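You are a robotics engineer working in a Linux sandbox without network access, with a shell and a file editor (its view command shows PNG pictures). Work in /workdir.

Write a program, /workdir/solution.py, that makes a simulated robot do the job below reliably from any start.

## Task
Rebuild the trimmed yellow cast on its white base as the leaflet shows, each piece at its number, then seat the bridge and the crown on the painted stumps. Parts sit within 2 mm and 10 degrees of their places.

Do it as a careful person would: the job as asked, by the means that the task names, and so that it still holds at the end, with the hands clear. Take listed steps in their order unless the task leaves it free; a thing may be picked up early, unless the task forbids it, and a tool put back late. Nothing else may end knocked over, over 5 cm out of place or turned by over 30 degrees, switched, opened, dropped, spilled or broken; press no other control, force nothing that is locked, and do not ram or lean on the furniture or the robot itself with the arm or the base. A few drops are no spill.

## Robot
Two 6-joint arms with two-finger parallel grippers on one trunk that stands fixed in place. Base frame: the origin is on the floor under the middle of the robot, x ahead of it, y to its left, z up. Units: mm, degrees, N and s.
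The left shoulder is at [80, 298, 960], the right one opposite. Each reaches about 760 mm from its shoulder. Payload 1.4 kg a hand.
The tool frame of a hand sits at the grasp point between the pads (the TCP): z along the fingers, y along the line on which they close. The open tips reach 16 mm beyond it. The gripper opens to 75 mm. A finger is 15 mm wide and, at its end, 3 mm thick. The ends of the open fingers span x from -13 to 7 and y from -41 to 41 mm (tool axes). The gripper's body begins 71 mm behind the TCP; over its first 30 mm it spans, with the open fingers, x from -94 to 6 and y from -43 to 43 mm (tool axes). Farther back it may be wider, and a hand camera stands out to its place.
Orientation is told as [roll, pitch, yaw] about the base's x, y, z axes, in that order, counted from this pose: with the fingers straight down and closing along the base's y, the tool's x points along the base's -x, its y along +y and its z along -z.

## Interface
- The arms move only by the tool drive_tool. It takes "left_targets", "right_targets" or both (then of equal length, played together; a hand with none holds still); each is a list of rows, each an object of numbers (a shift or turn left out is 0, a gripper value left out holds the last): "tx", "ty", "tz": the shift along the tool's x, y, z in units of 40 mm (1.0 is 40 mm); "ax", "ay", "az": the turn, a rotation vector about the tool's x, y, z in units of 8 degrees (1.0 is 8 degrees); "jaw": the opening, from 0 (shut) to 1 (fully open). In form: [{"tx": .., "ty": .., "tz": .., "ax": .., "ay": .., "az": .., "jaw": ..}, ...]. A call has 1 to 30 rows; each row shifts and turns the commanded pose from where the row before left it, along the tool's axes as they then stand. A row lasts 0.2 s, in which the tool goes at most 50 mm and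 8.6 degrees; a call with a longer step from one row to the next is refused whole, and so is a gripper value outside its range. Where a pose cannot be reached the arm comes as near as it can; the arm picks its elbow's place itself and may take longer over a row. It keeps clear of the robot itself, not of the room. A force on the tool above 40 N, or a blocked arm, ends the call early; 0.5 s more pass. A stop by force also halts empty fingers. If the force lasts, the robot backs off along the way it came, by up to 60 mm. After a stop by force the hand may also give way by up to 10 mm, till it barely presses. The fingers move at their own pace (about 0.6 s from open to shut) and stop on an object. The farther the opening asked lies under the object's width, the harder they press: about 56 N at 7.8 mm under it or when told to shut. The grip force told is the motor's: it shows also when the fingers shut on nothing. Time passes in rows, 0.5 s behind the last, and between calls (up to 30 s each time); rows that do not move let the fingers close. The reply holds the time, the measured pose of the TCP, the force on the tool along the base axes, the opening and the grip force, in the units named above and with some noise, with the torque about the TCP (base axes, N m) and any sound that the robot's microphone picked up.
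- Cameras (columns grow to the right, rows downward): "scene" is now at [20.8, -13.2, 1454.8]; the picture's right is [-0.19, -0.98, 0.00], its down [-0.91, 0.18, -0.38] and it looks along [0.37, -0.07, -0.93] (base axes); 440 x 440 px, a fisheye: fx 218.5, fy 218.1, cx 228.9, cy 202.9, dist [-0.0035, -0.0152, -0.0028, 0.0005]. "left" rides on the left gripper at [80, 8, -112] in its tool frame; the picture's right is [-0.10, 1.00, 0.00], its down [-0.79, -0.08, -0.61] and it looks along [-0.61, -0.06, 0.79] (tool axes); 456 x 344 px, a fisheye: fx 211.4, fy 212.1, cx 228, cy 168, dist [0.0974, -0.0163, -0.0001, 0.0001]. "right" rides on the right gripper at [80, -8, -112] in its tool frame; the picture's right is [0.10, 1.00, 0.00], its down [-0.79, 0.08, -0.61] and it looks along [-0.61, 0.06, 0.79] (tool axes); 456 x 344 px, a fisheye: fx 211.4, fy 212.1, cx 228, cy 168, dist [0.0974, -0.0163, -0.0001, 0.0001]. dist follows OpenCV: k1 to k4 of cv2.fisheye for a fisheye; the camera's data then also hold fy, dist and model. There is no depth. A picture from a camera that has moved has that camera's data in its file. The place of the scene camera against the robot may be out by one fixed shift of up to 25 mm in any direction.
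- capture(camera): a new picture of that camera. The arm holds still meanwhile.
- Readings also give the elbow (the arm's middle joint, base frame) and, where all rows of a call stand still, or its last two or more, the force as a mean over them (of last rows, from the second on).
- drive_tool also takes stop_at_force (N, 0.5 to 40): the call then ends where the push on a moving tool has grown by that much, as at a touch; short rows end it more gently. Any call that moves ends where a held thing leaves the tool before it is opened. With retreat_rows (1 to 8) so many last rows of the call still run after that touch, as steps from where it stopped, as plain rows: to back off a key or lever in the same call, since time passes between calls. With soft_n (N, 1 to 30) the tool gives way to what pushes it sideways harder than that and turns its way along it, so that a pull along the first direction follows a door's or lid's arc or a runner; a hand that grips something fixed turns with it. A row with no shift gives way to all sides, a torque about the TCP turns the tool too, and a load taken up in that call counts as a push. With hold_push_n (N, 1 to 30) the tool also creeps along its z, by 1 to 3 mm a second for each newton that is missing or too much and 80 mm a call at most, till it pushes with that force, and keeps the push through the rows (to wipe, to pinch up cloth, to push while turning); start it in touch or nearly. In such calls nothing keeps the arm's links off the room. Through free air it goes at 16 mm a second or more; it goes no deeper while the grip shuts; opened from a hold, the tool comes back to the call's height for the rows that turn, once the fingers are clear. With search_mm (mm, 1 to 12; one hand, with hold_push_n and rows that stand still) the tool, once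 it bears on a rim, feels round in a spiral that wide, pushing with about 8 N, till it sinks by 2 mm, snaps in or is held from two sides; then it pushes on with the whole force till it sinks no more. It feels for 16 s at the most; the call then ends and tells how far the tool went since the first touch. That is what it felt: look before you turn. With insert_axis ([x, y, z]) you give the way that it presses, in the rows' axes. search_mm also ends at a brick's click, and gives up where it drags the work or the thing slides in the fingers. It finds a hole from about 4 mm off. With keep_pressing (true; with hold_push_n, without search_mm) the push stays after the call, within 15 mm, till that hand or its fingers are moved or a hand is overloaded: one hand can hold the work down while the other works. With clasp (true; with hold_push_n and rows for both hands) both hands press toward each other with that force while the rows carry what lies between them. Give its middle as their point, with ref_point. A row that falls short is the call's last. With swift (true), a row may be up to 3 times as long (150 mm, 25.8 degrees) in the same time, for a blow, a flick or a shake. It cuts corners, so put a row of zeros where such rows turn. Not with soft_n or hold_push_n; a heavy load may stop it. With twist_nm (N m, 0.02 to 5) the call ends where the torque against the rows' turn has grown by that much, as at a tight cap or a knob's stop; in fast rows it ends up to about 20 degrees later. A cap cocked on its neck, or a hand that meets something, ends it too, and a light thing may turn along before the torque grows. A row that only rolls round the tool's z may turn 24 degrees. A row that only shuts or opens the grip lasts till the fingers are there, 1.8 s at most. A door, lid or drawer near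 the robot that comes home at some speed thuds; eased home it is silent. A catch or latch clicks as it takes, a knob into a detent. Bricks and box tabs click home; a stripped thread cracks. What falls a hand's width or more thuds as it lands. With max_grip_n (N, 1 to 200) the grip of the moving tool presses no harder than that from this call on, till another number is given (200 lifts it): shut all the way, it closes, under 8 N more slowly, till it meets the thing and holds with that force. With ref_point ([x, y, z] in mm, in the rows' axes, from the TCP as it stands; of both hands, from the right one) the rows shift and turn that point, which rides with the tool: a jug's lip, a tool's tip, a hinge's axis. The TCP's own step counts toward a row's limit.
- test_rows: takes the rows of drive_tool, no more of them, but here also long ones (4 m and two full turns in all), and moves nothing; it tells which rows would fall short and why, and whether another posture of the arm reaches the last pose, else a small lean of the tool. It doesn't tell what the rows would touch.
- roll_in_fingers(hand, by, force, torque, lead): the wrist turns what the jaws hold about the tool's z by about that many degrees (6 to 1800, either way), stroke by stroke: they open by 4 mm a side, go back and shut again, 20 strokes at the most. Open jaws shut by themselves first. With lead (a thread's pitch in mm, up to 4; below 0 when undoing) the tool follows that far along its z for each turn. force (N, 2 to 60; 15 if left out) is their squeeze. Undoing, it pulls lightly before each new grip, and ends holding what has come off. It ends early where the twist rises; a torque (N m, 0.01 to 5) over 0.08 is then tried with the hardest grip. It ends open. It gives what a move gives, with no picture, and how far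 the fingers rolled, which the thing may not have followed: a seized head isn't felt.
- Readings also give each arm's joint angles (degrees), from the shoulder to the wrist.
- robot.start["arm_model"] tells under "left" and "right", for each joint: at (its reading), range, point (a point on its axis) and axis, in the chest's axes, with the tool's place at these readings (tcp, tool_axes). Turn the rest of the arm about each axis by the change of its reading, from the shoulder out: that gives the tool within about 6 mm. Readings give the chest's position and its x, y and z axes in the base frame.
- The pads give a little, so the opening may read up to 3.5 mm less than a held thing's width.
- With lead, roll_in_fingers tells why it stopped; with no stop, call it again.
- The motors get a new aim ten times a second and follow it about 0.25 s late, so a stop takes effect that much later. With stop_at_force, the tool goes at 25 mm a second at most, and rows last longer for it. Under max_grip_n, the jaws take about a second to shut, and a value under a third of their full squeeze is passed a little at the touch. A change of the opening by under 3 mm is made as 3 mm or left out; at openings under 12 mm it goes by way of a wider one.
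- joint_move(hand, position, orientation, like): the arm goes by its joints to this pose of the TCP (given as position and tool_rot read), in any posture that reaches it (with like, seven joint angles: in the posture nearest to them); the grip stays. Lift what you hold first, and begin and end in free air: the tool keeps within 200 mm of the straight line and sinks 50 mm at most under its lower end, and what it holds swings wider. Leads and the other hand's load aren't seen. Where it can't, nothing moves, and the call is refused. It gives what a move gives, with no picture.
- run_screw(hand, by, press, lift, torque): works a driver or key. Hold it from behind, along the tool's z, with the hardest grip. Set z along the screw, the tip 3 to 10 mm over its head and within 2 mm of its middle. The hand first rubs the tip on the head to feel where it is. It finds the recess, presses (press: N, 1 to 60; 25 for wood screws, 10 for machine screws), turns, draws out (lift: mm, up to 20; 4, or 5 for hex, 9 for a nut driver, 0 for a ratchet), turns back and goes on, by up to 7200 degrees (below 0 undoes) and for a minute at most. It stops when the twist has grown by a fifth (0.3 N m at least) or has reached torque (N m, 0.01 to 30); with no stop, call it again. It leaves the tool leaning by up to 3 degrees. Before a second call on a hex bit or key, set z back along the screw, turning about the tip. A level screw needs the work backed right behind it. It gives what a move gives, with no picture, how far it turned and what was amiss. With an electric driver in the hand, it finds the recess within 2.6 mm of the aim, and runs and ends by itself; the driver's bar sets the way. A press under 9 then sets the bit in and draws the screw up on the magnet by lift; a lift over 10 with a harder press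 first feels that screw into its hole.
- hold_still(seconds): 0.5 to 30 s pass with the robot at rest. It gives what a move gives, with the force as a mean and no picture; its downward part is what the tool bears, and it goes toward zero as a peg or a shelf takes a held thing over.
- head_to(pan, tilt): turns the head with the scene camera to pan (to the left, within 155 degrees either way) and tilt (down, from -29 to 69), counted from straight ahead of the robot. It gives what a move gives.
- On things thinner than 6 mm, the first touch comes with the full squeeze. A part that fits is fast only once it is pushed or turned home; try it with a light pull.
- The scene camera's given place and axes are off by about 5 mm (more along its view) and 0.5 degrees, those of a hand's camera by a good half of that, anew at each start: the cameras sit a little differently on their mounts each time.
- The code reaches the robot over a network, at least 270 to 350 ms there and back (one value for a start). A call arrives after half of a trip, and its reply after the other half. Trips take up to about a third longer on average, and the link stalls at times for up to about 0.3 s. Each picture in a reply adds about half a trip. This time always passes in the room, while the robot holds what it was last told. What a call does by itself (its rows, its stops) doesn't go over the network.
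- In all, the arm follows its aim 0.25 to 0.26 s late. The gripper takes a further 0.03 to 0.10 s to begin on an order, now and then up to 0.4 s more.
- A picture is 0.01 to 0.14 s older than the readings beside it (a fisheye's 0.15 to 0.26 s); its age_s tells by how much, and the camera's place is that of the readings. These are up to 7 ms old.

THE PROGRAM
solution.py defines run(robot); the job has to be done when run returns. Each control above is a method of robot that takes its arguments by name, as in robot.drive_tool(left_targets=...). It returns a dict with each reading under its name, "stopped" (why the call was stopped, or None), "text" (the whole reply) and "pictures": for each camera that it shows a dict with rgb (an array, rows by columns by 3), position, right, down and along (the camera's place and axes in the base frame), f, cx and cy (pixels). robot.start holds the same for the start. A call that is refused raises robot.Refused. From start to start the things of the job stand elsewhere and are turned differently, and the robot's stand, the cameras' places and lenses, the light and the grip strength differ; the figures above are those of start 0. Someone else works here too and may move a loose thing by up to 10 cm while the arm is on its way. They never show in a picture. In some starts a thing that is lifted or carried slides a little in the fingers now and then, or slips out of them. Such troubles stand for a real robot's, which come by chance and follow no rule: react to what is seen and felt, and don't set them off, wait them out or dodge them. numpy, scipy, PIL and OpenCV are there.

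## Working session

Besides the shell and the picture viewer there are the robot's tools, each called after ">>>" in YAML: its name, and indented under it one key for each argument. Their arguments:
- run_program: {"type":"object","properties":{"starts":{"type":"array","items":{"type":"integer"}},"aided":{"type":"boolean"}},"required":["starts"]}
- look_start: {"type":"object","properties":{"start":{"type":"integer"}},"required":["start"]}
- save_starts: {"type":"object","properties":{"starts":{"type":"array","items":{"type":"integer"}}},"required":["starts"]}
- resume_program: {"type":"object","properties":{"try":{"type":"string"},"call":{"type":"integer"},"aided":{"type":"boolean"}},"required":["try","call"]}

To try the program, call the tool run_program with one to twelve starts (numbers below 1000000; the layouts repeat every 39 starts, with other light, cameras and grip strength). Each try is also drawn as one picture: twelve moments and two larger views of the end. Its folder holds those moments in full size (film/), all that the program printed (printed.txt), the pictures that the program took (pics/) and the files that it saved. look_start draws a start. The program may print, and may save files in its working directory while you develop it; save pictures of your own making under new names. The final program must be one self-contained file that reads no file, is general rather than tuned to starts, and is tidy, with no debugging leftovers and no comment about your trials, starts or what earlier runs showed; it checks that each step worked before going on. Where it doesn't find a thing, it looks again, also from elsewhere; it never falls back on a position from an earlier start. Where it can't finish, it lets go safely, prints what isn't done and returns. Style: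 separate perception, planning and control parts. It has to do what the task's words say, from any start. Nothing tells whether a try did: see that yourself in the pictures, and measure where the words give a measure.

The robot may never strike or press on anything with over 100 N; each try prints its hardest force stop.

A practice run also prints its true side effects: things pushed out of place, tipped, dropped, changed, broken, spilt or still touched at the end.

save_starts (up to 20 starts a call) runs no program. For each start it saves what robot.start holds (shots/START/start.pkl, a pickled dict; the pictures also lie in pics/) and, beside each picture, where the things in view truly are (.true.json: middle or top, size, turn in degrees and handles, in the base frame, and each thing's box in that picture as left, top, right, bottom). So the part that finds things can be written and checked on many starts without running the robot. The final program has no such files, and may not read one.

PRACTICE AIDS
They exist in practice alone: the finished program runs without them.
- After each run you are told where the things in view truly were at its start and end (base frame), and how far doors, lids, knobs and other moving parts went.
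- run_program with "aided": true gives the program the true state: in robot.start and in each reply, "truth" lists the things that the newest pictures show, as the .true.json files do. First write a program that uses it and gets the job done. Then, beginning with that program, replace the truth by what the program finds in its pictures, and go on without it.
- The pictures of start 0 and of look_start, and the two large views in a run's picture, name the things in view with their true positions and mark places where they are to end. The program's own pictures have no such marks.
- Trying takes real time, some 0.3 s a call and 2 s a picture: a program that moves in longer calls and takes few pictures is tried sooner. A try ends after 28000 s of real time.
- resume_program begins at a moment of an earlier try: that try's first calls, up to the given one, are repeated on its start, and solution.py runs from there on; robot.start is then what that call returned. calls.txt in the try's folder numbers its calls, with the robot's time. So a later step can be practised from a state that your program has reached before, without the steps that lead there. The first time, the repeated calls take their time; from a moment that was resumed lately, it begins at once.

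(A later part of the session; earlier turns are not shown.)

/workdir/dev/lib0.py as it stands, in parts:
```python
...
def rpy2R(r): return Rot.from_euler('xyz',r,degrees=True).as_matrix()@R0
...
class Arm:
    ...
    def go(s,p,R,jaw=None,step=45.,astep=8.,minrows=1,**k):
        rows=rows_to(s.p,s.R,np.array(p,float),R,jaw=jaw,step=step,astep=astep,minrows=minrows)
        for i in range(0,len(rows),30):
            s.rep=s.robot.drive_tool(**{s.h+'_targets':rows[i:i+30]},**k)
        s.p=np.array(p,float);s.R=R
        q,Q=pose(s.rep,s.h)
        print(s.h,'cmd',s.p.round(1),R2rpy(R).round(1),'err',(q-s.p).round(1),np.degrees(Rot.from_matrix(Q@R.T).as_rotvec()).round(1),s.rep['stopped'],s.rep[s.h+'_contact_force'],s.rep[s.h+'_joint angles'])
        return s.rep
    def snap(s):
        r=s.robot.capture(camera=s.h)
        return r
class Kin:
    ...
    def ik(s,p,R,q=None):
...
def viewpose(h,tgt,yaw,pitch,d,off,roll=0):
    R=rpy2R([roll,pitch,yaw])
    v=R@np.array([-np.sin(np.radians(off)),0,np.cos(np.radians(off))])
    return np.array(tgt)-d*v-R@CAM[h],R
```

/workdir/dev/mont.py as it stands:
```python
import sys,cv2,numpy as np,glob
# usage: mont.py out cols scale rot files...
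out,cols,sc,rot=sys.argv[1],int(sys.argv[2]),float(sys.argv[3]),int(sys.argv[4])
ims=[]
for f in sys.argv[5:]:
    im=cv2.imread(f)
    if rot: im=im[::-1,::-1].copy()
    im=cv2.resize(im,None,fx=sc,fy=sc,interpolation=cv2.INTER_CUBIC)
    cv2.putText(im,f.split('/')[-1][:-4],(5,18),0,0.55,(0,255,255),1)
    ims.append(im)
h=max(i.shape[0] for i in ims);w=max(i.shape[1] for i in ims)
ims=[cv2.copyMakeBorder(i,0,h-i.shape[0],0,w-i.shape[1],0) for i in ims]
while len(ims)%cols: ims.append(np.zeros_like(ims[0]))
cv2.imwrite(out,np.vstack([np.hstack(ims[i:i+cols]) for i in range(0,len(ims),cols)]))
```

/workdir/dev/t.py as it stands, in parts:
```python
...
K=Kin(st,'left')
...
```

View /workdir/dev/a.png

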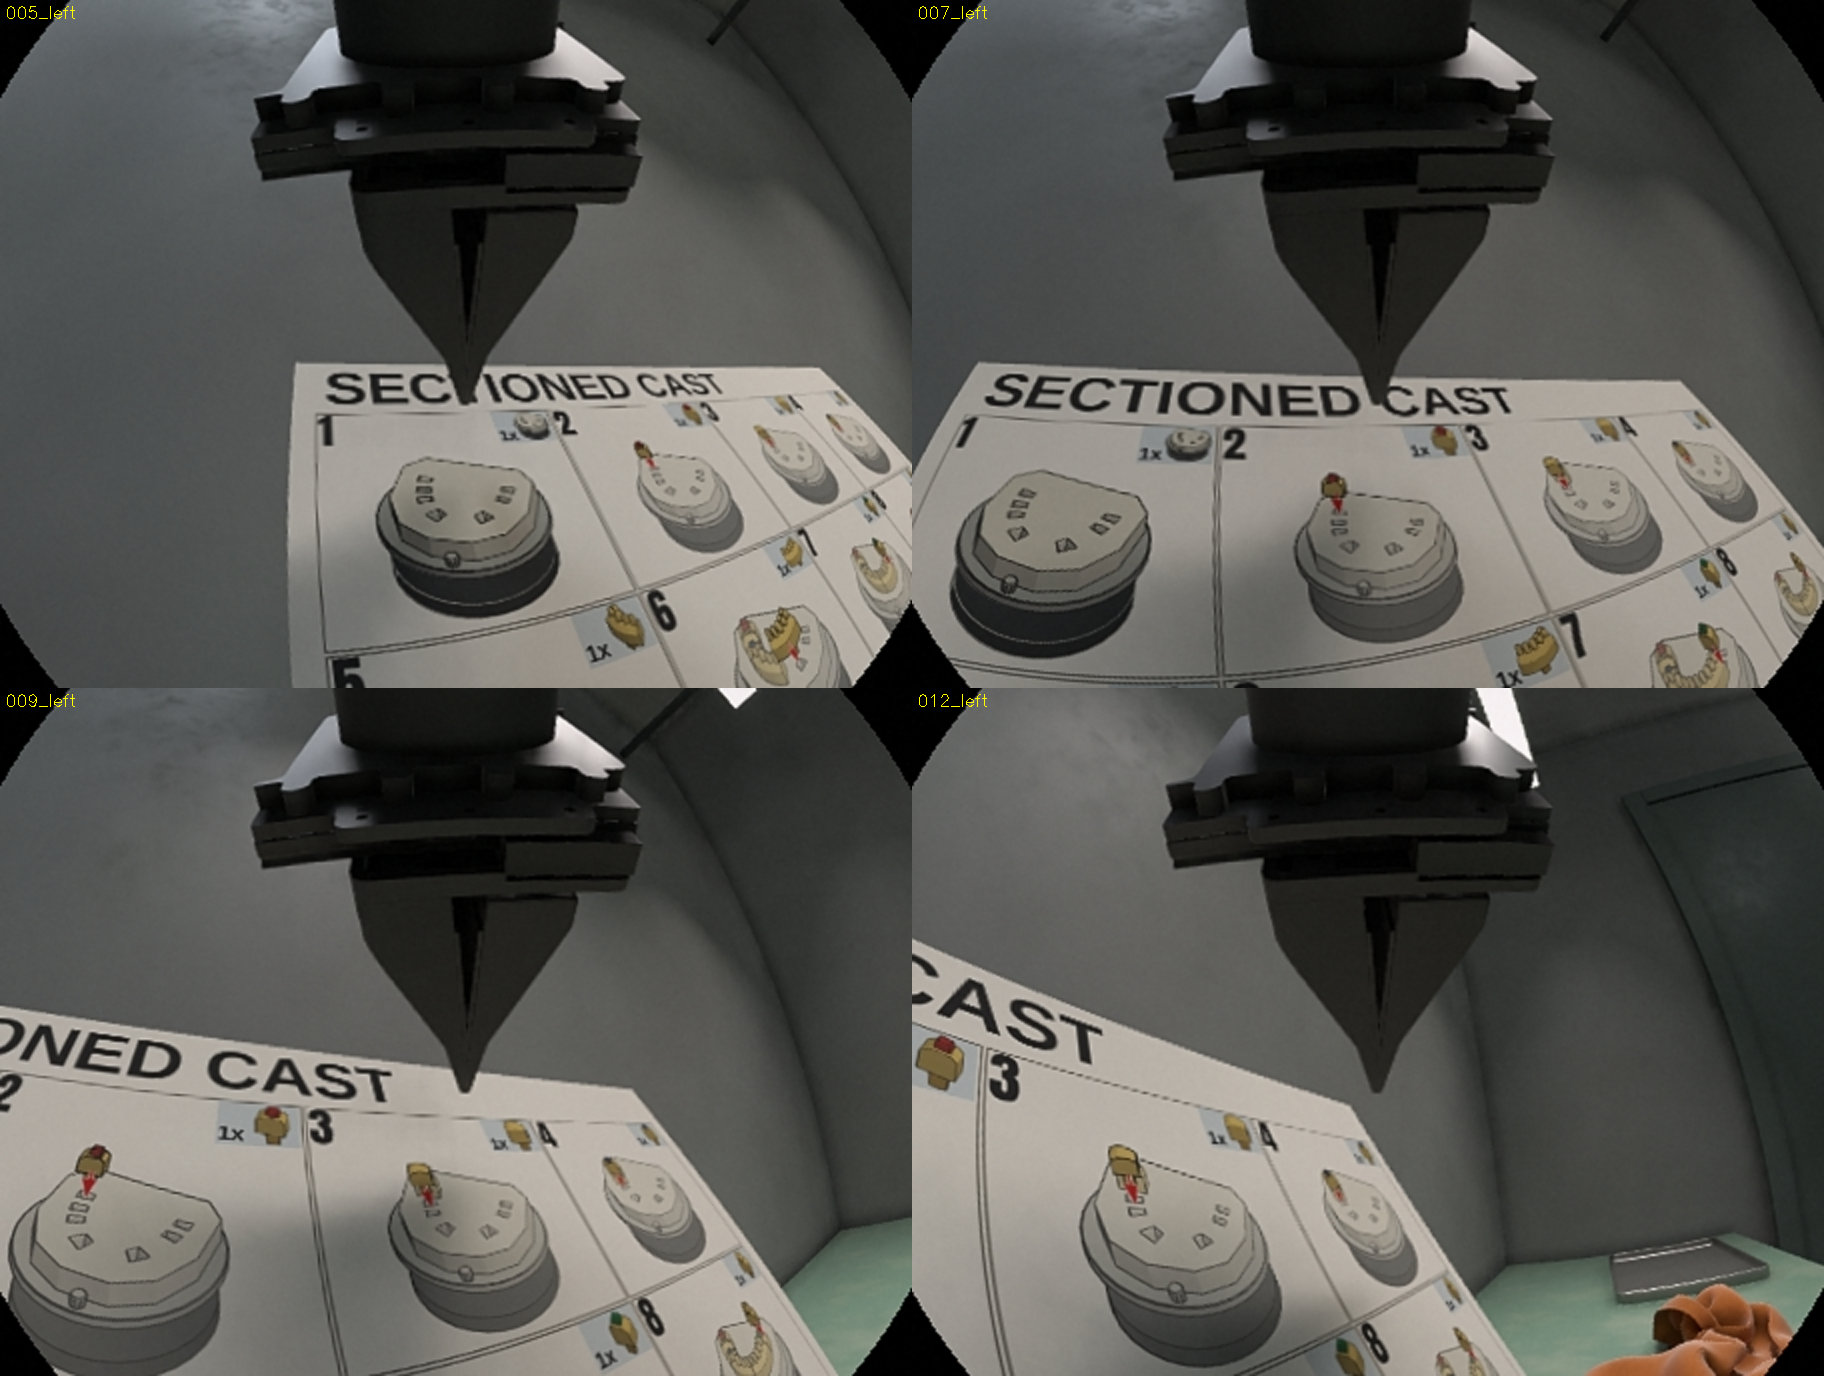

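View /workdir/dev/b.png

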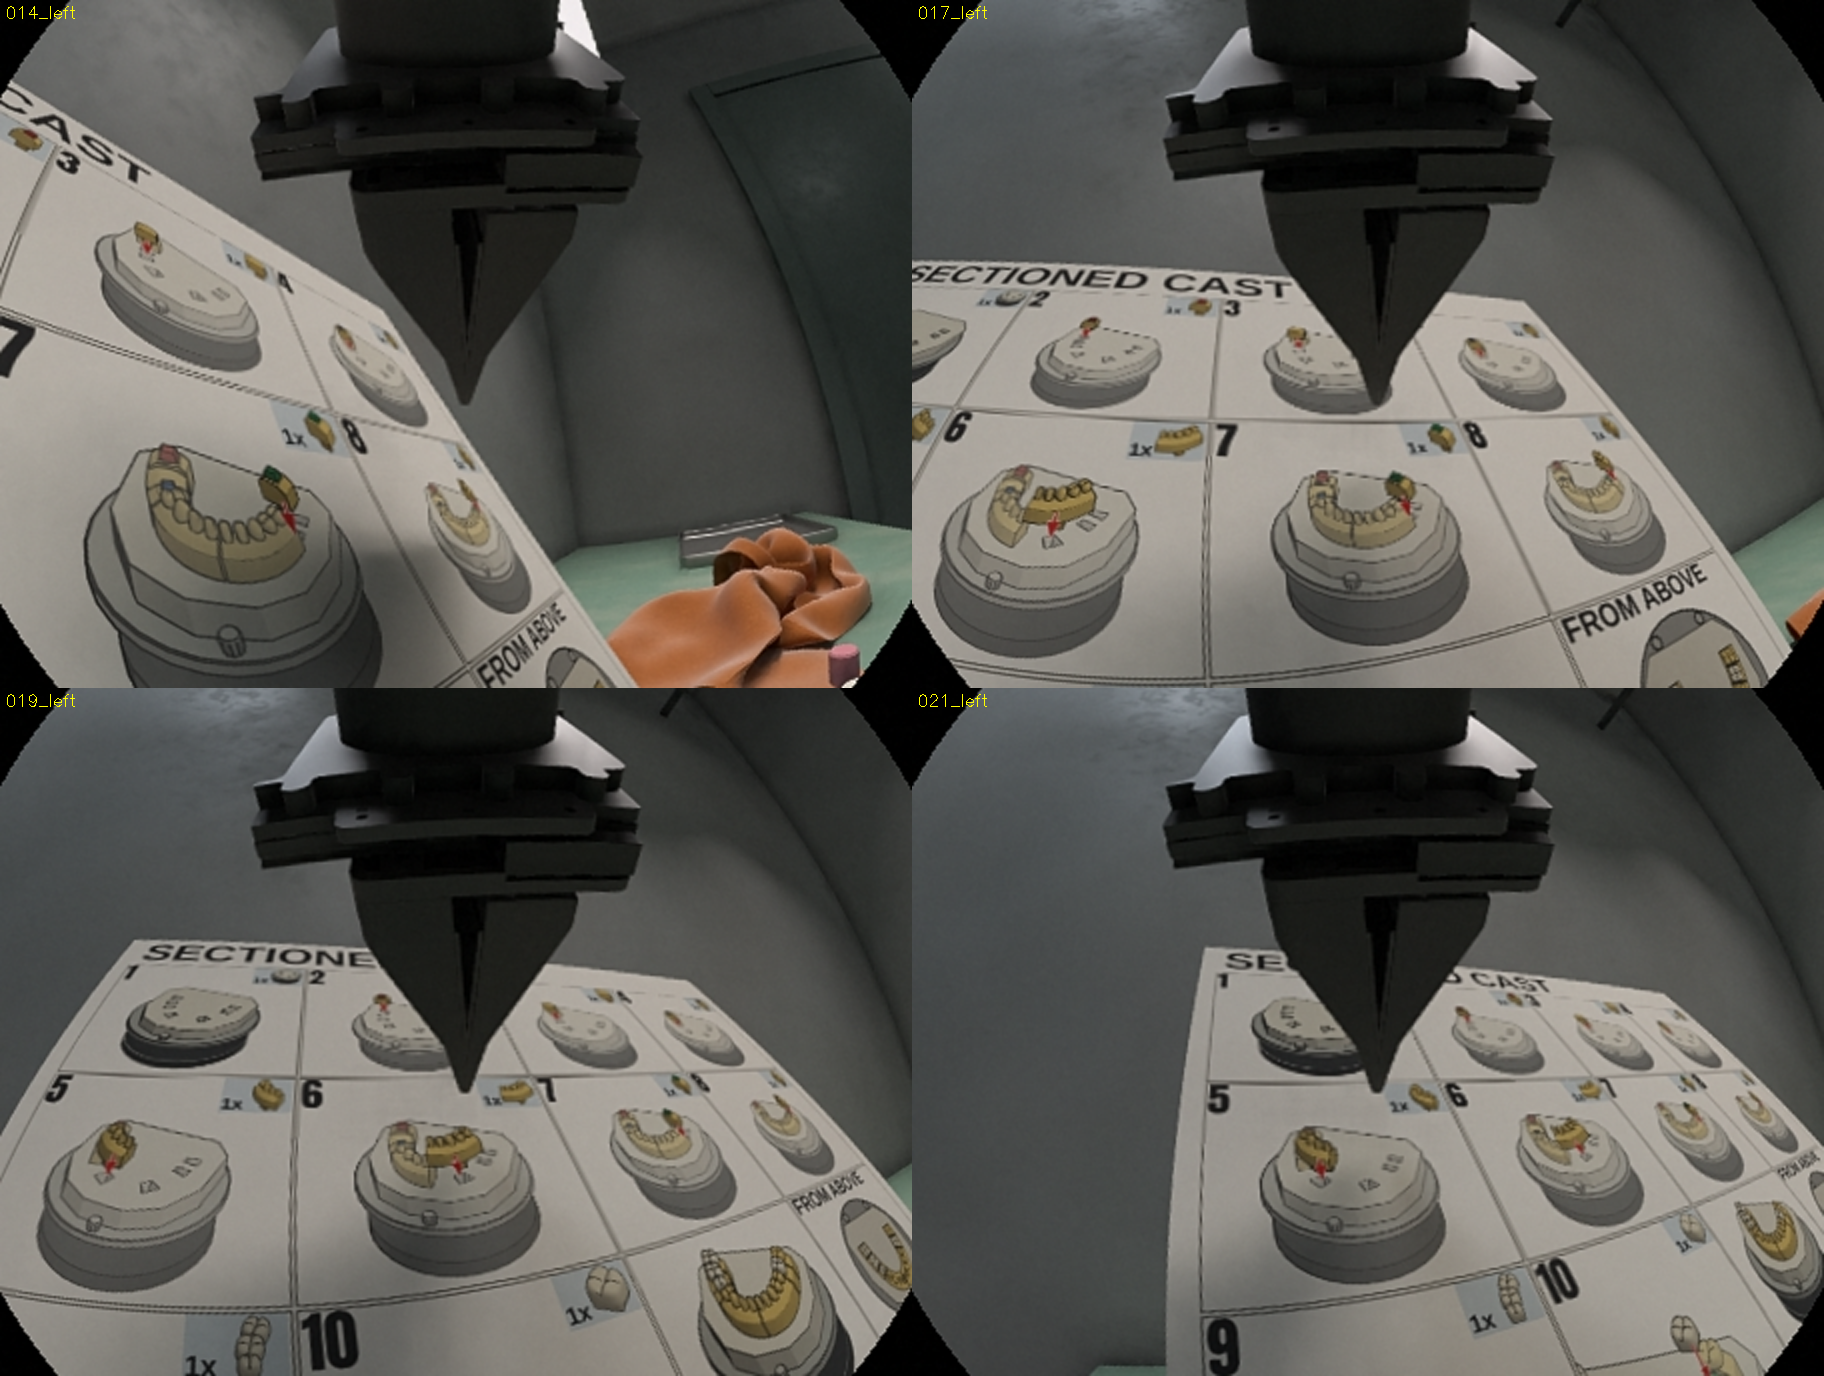

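View /workdir/dev/c.png

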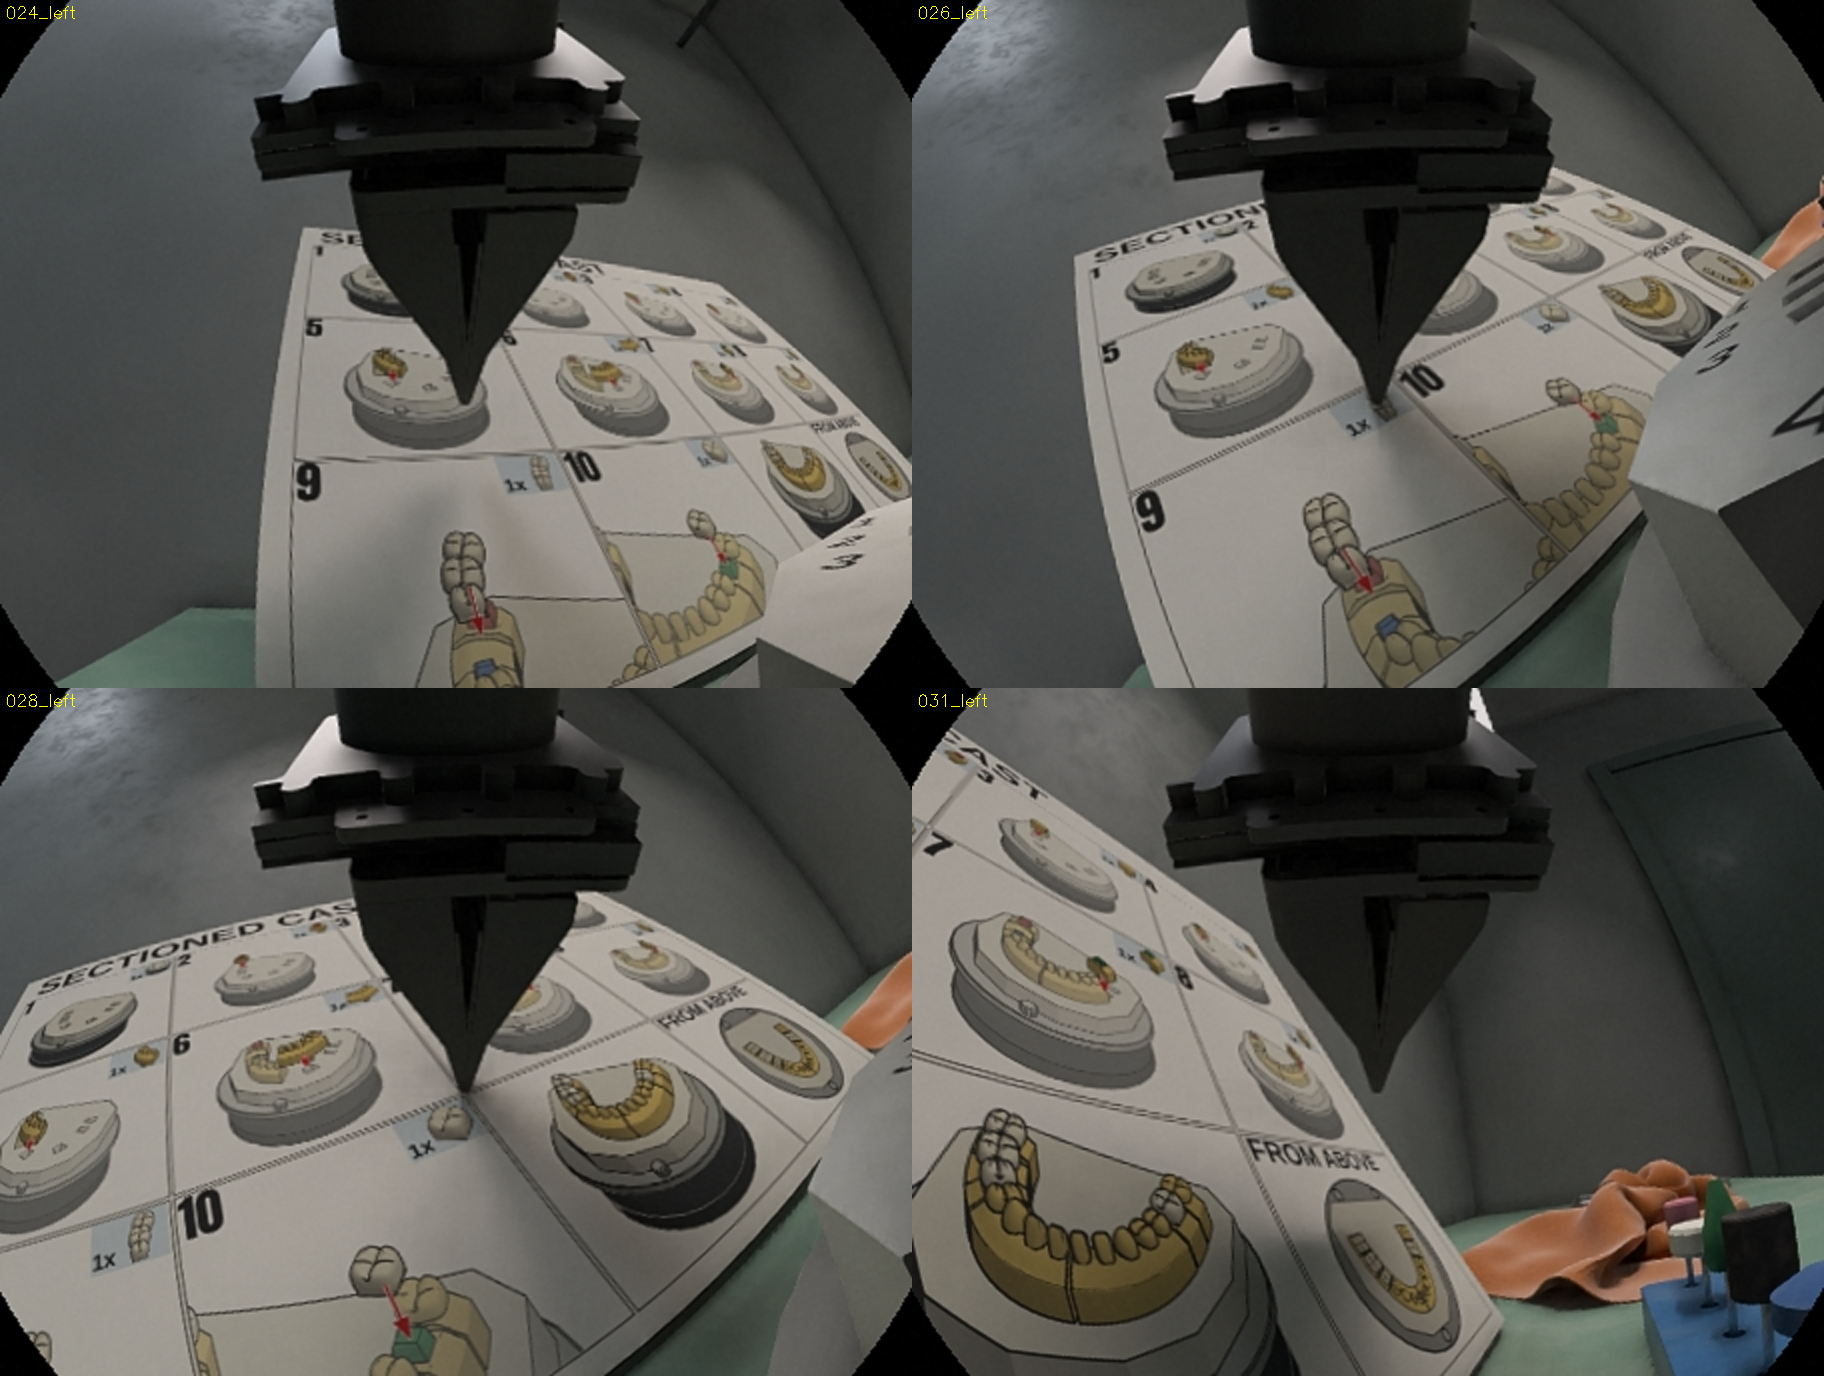

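```bash
cd /workdir; cat dev/lib0.py > solution.py; cat >> solution.py <<'E'
def run(robot):
    A={h:Arm(robot,h) for h in ['left','right']}; K={h:Kin(robot.start,h) for h in A}
    for a in A.values(): a.go(a.p,a.R,jaw=0.0,minrows=4)
    def look(h,tgt,dyaw,pitch,d,off):
        tgt=np.array(tgt,float)
        yaw=np.degrees(np.arctan2(tgt[1]-(300 if h=='left' else -300),tgt[0]-60))+dyaw
        p,R=viewpose(h,tgt,yaw,pitch,d,off)
        q,e=K[h].ik(p,R)
        if e>0.1 or q[2]<20: print('skip',tgt,dyaw,pitch,q); return
        a=A[h]
        if np.linalg.norm(a.p[:2]-p[:2])>40:
            a.go([a.p[0],a.p[1],max(a.p[2],830)],a.R); a.go([p[0],p[1],max(p[2],830)],R)
        a.go(p,R); a.snap()
    A['left'].go([450,200,900],rpy2R([0,-30,-20]))
    b=[467,113,794.]
    for v in [(0,-10,170,12),(0,-20,140,10),(0,-40,100,10),(45,-30,110,10),(-45,-30,110,10),(0,-55,80,8),(-90,-15,140,10),(90,-15,140,10)]:
        look('left',b,*v)
    for t in [[410,200,766],[358,145,765],[420,264,751],[467,228,754],[378,60,754],[252,52,754]]:
        for v in [(0,-50,75,10),(50,-50,75,10),(-50,-50,75,10)]:
            if t[0] in(378,) and v[0]>0: continue
            look('left',t,*v)
    A['left'].go([A['left'].p[0],A['left'].p[1],900],A['left'].R)
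    A['left'].go([330,340,950],rpy2R([0,0,0]))
    A['right'].go([400,-250,900],rpy2R([0,-30,20]))
    for t in [[535,-156,755],[447,14,745],[554,2,766]]:
        for v in [(0,-50,75,10),(50,-50,75,10),(-50,-50,75,10)]:
            look('right',t,*v)
E
```

```text
(no output)
```

>>> run_program:
  starts: [5]

```text
start 5: the program ran to its end; ended at 185 s after 134 calls; force stops 1, the hardest at 40 N; side effects: none; picture: runs/006_start5/film.png
truly, at the start (base frame, mm): white cast base middle [467.0, 113.0, 767.0], turned -132.0 degrees; red die middle [252.0, 52.0, 754.0], turned -119.0 degrees; gap piece middle [420.0, 264.0, 751.0], turned 113.0 degrees; blue die middle [467.0, 228.0, 754.0], turned 32.0 degrees; short front piece middle [358.0, 145.0, 760.0], turned -45.0 degrees; long front piece middle [535.0, -156.0, 755.0], turned 154.0 degrees; green die middle [378.0, 60.0, 754.0], turned 174.0 degrees; molar piece middle [447.0, 14.0, 745.0], turned 144.0 degrees; porcelain bridge middle [410.0, 200.0, 766.0], turned -45.0 degrees; wooden die rack middle [357.0, 145.0, 753.0], turned -45.0 degrees; cast leaflet middle [707.0, 167.0, 873.0], turned -44.0 degrees
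truly, at the end (base frame, mm): white cast base middle [467.0, 113.0, 767.0], turned -132.0 degrees; red die middle [252.0, 52.0, 754.0], turned -119.0 degrees; long front piece middle [535.0, -156.0, 755.0], turned 154.0 degrees; porcelain crown middle [554.0, 2.0, 766.0], turned -45.0 degrees; blue polishing lens middle [650.0, -6.0, 764.0], turned -45.0 degrees; black sanding drum middle [669.0, -25.0, 767.0], turned -45.0 degrees; green polishing cone middle [688.0, -44.0, 770.0], turned -45.0 degrees; white felt wheel middle [707.0, -64.0, 763.0], turned -45.0 degrees; blue drying rack middle [688.0, -45.0, 749.0], turned -45.0 degrees; wooden die rack middle [527.0, -25.0, 753.0], turned -45.0 degrees; pink grinding stone middle [726.0, -83.0, 766.0], turned -45.0 degrees; bur stand middle [603.0, -130.0, 751.0], turned -45.0 degrees; cast leaflet middle [727.0, 180.0, 873.0], turned -50.0 degrees; wooden die rack middle [357.0, 145.0, 753.0], turned -45.0 degrees; orange bench towel middle [875.0, -230.0, 759.0], its own corners [[857.0, -331.0, 741.0], [981.0, -290.0, 745.0], [860.0, -134.0, 752.0], [744.0, -155.0, 741.0]], 31% lying open
2] [39.9, 50.2, 0.0, 93.1, -13.8, 91.2, 1.3]
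right cmd [498.1  65.7 830. ] [ -0.  -50.   39.1] err [ -0.5  -3.6 -10.1] [-0.4  0.7 -0.5] None [-0.1, 0.2, 0.2] [39.8, 44.3, 0.0, 92.8, -6.3, 90.9, 0.9]
right cmd [440.2  86.4 830. ] [  0.  -50.   89.1] err [-1.1  0.6  3.6] [ 0.2 -0.3 -0.4] None [-2.1, -0.8, 0.2] [37.4, 44.4, 0.0, 86.6, 12.0, 53.3, -38.8]
right cmd [440.2  86.4 771.8] [  0.  -50.   89.1] err [ 2.2  4.1 30.3] [ 0.6 -0.5 -0.3] stopped in row 2 (right hand): the force on the tool passed its limit at 40 N (the readings are from after the stop); the commanded pose is now the measured one [-1.0, -1.1, 1.3] [37.4, 48.7, 0.0, 87.1, 6.6, 53.1, -38.7]
right cmd [440.2  86.4 830. ] [  0.  -50.   89.1] err [-1.1  1.2 20.1] [-0.1  0.3 -0.2] None [0.3, 0.1, -0.9] [37.4, 43.2, 0.0, 84.4, 16.0, 53.1, -38.8]
right cmd [519.5   8.1 830. ] [  0.  -50.  -10.9] err [ 0.4  0.8 32.9] [ 0.4 -0.5  0.4] None [-2.8, -2.3, -0.7] [42.1, 44.6, 0.0, 79.0, 19.8, 127.5, 40.1]
right cmd [519.5   8.1 771.8] [  0.  -50.  -10.9] err [ 2.3  3.9 37.7] [ 0.7 -0.5  0.2] None [0.5, -0.1, 0.2] [42.2, 50.5, 0.0, 81.5, 11.6, 127.6, 40.5]
right cmd [519.5   8.1 830. ] [  0.  -50.  -10.9] err [-1.2  0.4 19.1] [-0.3  0.6  0.2] None [1.5, -0.5, -0.5] [42.1, 46.3, 0.0, 78.7, 20.0, 127.5, 40.5]
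right cmd [611.5  46.5 830. ] [  0.  -50.   31.4] err [-1.9  4.3 36.5] [ 0.7 -0.8 -0.6] None [-4.3, -2.6, -0.2] [32.8, 58.4, 0.0, 56.0, 14.5, 91.4, 1.4]
right cmd [611.5  46.5 792.8] [  0.  -50.   31.4] err [-0.8  5.7 43. ] [ 0.8 -0.9 -0.5] None [0.8, 1.2, 1.5] [32.9, 61.1, 0.0, 58.0, 9.7, 91.4, 1.4]
right cmd [611.5  46.5 830. ] [  0.  -50.   31.4] err [-7.3  1.1  8.2] [-0.8  1.5 -0.6] None [-0.9, -0.1, -0.7] [32.8, 60.7, 0.0, 56.3, 14.7, 91.3, 1.3]
right cmd [556.8  74.7 830. ] [  0.  -50.   81.4] err [-0.1  5.6 37.6] [ 0.7 -0.9 -0.6] None [-2.9, -1.3, 0.4] [30.4, 64.0, 0.0, 42.3, 35.5, 53.6, -37.9]
right cmd [556.8  74.7 792.8] [  0.  -50.   81.4] err [ 0.8  5.9 40.7] [ 0.6 -0.7 -0.6] None [1.9, 1.6, 0.2] [30.4, 65.9, 0.0, 46.1, 29.8, 53.7, -37.8]
right cmd [556.8  74.7 830. ] [  0.  -50.   81.4] err [-6.1  1.6  9.5] [-0.9  1.8 -0.5] None [-0.4, -0.3, -0.7] [30.3, 66.2, 0.0, 43.0, 35.6, 53.6, -37.9]
right cmd [625.1 -13.4 830. ] [  0.  -50.  -18.6] err [-2.6 -1.  21.8] [-0.6  0.9  0.1] None [1.4, 0.3, -0.3] [34.1, 75.5, 0.0, 21.8, 47.9, 127.5, 40.0]
right cmd [625.1 -13.4 792.8] [  0.  -50.  -18.6] err [ 6.1  5.9 51.1] [ 1.6 -2.4  0.1] None [1.0, -0.5, -0.2] [34.2, 72.0, 0.0, 32.3, 37.0, 127.5, 40.1]
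```

```bash
cd /workdir; grep -n 'stopped\|skip' runs/006_start5/printed.txt | cut -c1-300; F=($(ls runs/006_start5/pics/0*left.png runs/006_start5/pics/1*left.png | tail -n +2)); echo ${#F[@]}; python3 dev/mont.py dev/a.png 4 1 1 ${F[@]:0:8}; python3 dev/mont.py dev/b.png 4 1 1 ${F[@]:8:20}; ls runs/006_start5/pics/*right.png
```

```text
88:right cmd [440.2  86.4 771.8] [  0.  -50.   89.1] err [ 2.2  4.1 30.3] [ 0.6 -0.5 -0.3] stopped in row 2 (right hand): the force on the tool passed its limit at 40 N (the readings are from after the stop); the commanded pose is now the measured one [-1.0, -1.1, 1.3] [37.4, 48.7, 0.0, 87.1, 6.6, 5
25
runs/006_start5/pics/000_right.png
runs/006_start5/pics/124_right.png
runs/006_start5/pics/129_right.png
runs/006_start5/pics/134_right.png
runs/006_start5/pics/138_right.png
runs/006_start5/pics/143_right.png
runs/006_start5/pics/147_right.png
runs/006_start5/pics/152_right.png
runs/006_start5/pics/156_right.png
runs/006_start5/pics/161_right.png
```

View /workdir/dev/a.png

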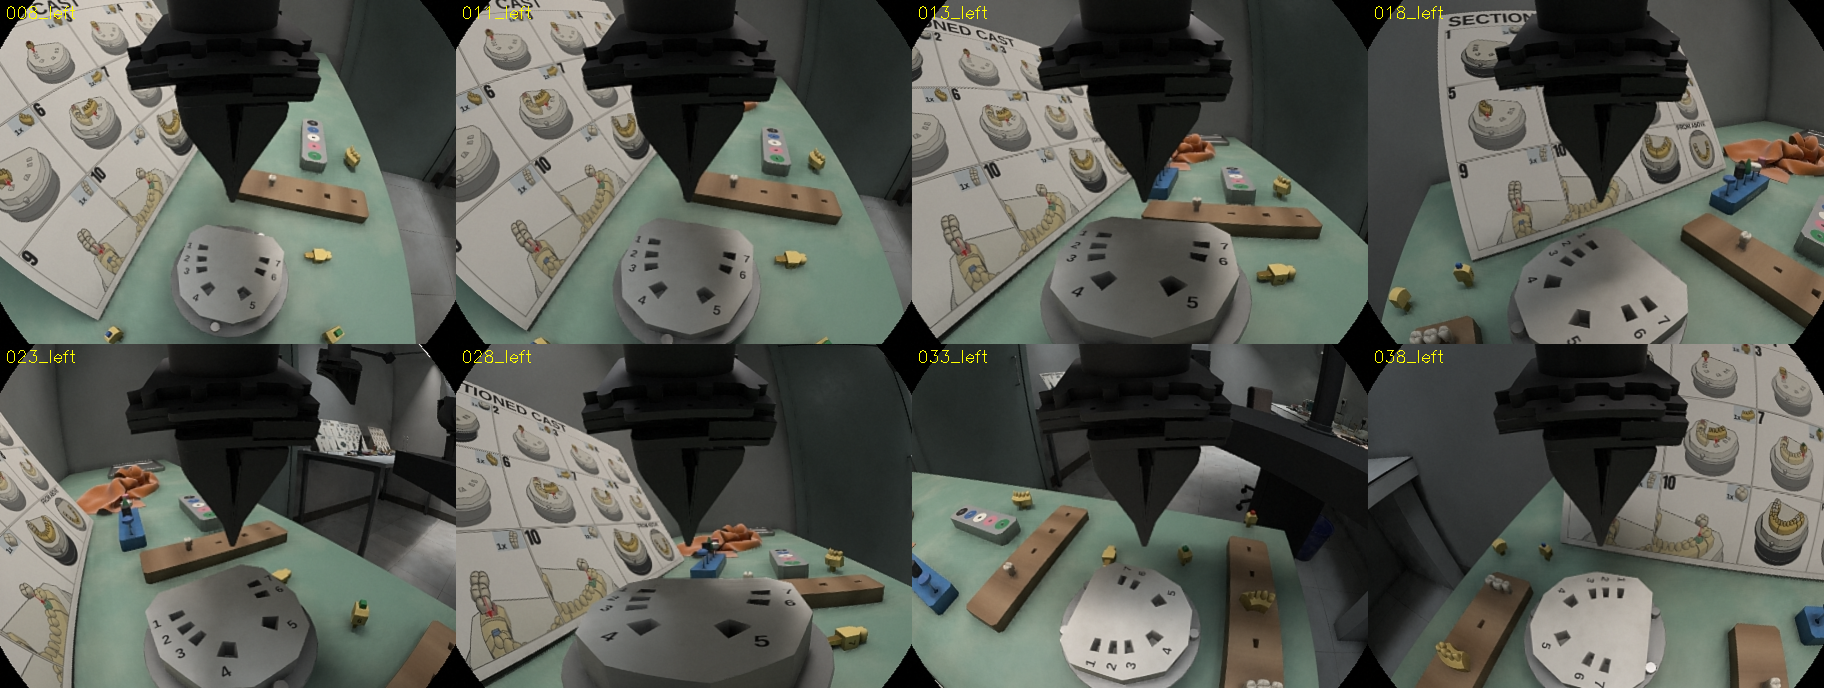

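View /workdir/dev/b.png

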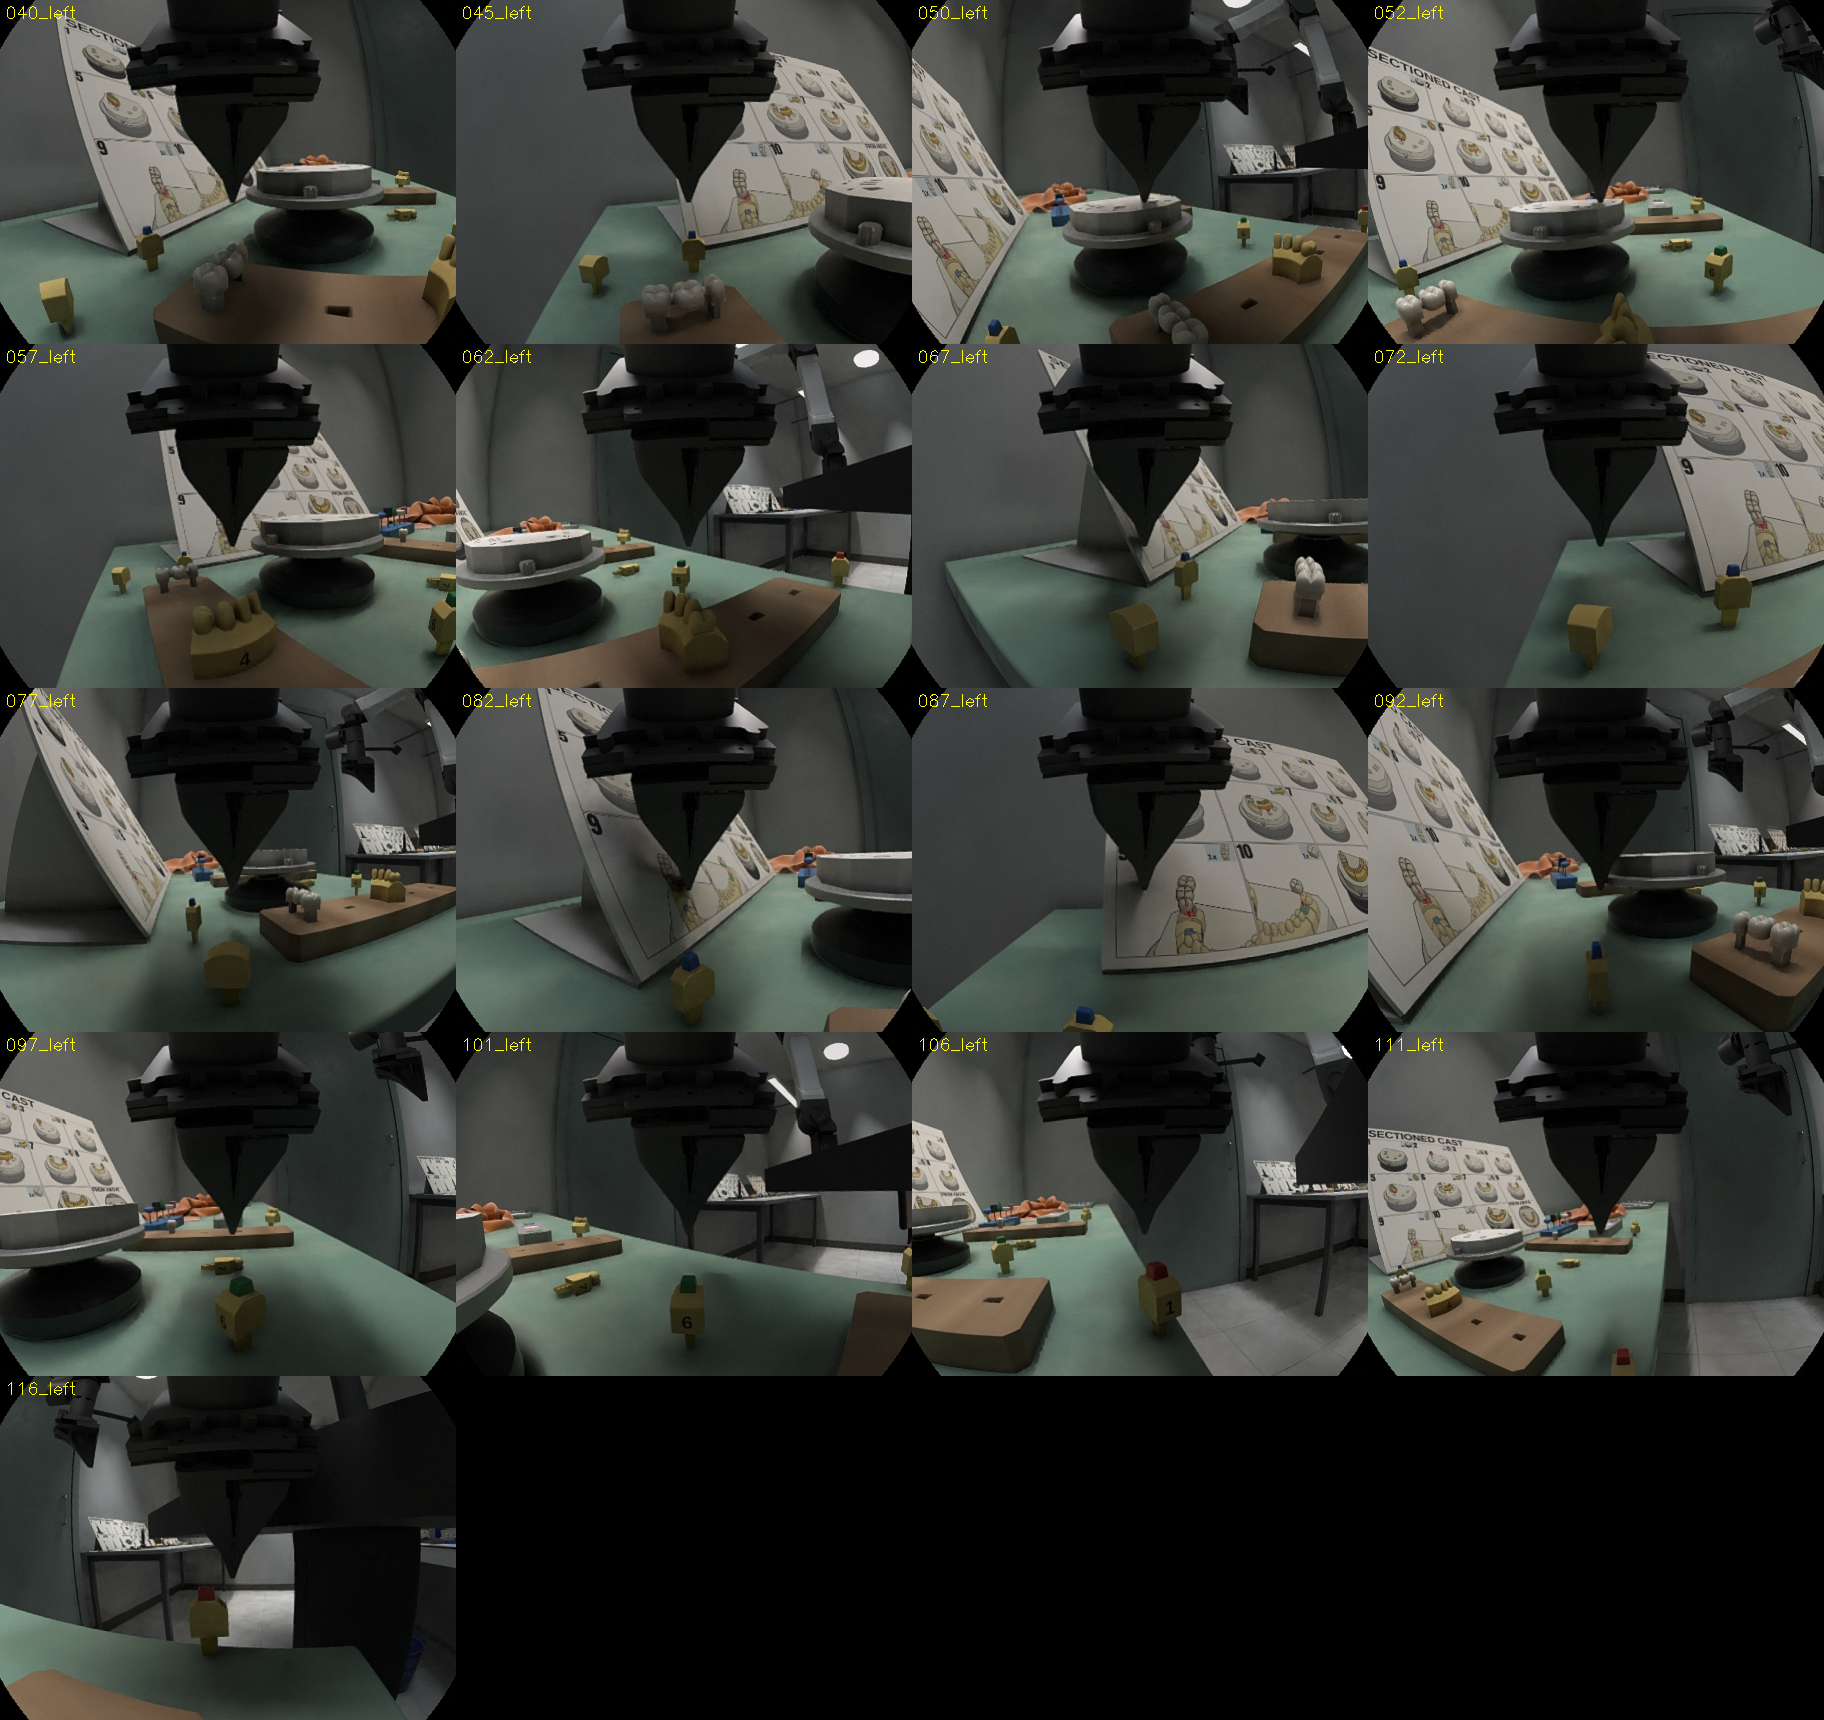

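```bash
cd /workdir; cat > dev/crop.py <<'E'
import sys,cv2,numpy as np
# usage: crop.py out cols size half file:x:y ...   (x,y in upright picture)
out,cols,size=sys.argv[1],int(sys.argv[2]),int(sys.argv[3])
ims=[]
for a in sys.argv[4:]:
    f,x,y,h=a.split(':');x,y,h=int(x),int(y),int(h)
    im=cv2.imread(f)[::-1,::-1]
    im=cv2.copyMakeBorder(im,200,200,200,200,0)
    c=im[y+200-h:y+200+h,x+200-h:x+200+h].astype(np.float32)
    c=np.clip(c*(235/np.percentile(c,99.5)),0,255).astype(np.uint8)
    c=cv2.resize(c,(size,size),interpolation=cv2.INTER_CUBIC)
    cv2.putText(c,f.split('/')[-1][:-4],(5,18),0,0.55,(0,255,255),1)
    ims.append(c)
while len(ims)%cols: ims.append(np.zeros_like(ims[0]))
cv2.imwrite(out,np.vstack([np.hstack(ims[i:i+cols]) for i in range(0,len(ims),cols)]))
E
P=runs/006_start5/pics; python3 dev/crop.py dev/a.png 4 440 $P/013_left.png:235:275:70 $P/033_left.png:220:280:75 $P/038_left.png:228:280:75 $P/045_left.png:228:300:50 $P/057_left.png:235:290:55 $P/072_left.png:222:290:45 $P/072_left.png:365:250:45 $P/101_left.png:232:275:45 $P/116_left.png:208:240:45 $P/040_left.png:220:280:45 $P/013_left.png:363:272:30 $P/067_left.png:397:245:45; python3 dev/mont.py dev/b.png 3 1 1 $P/1*right.png
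```

```text
(no output)
```

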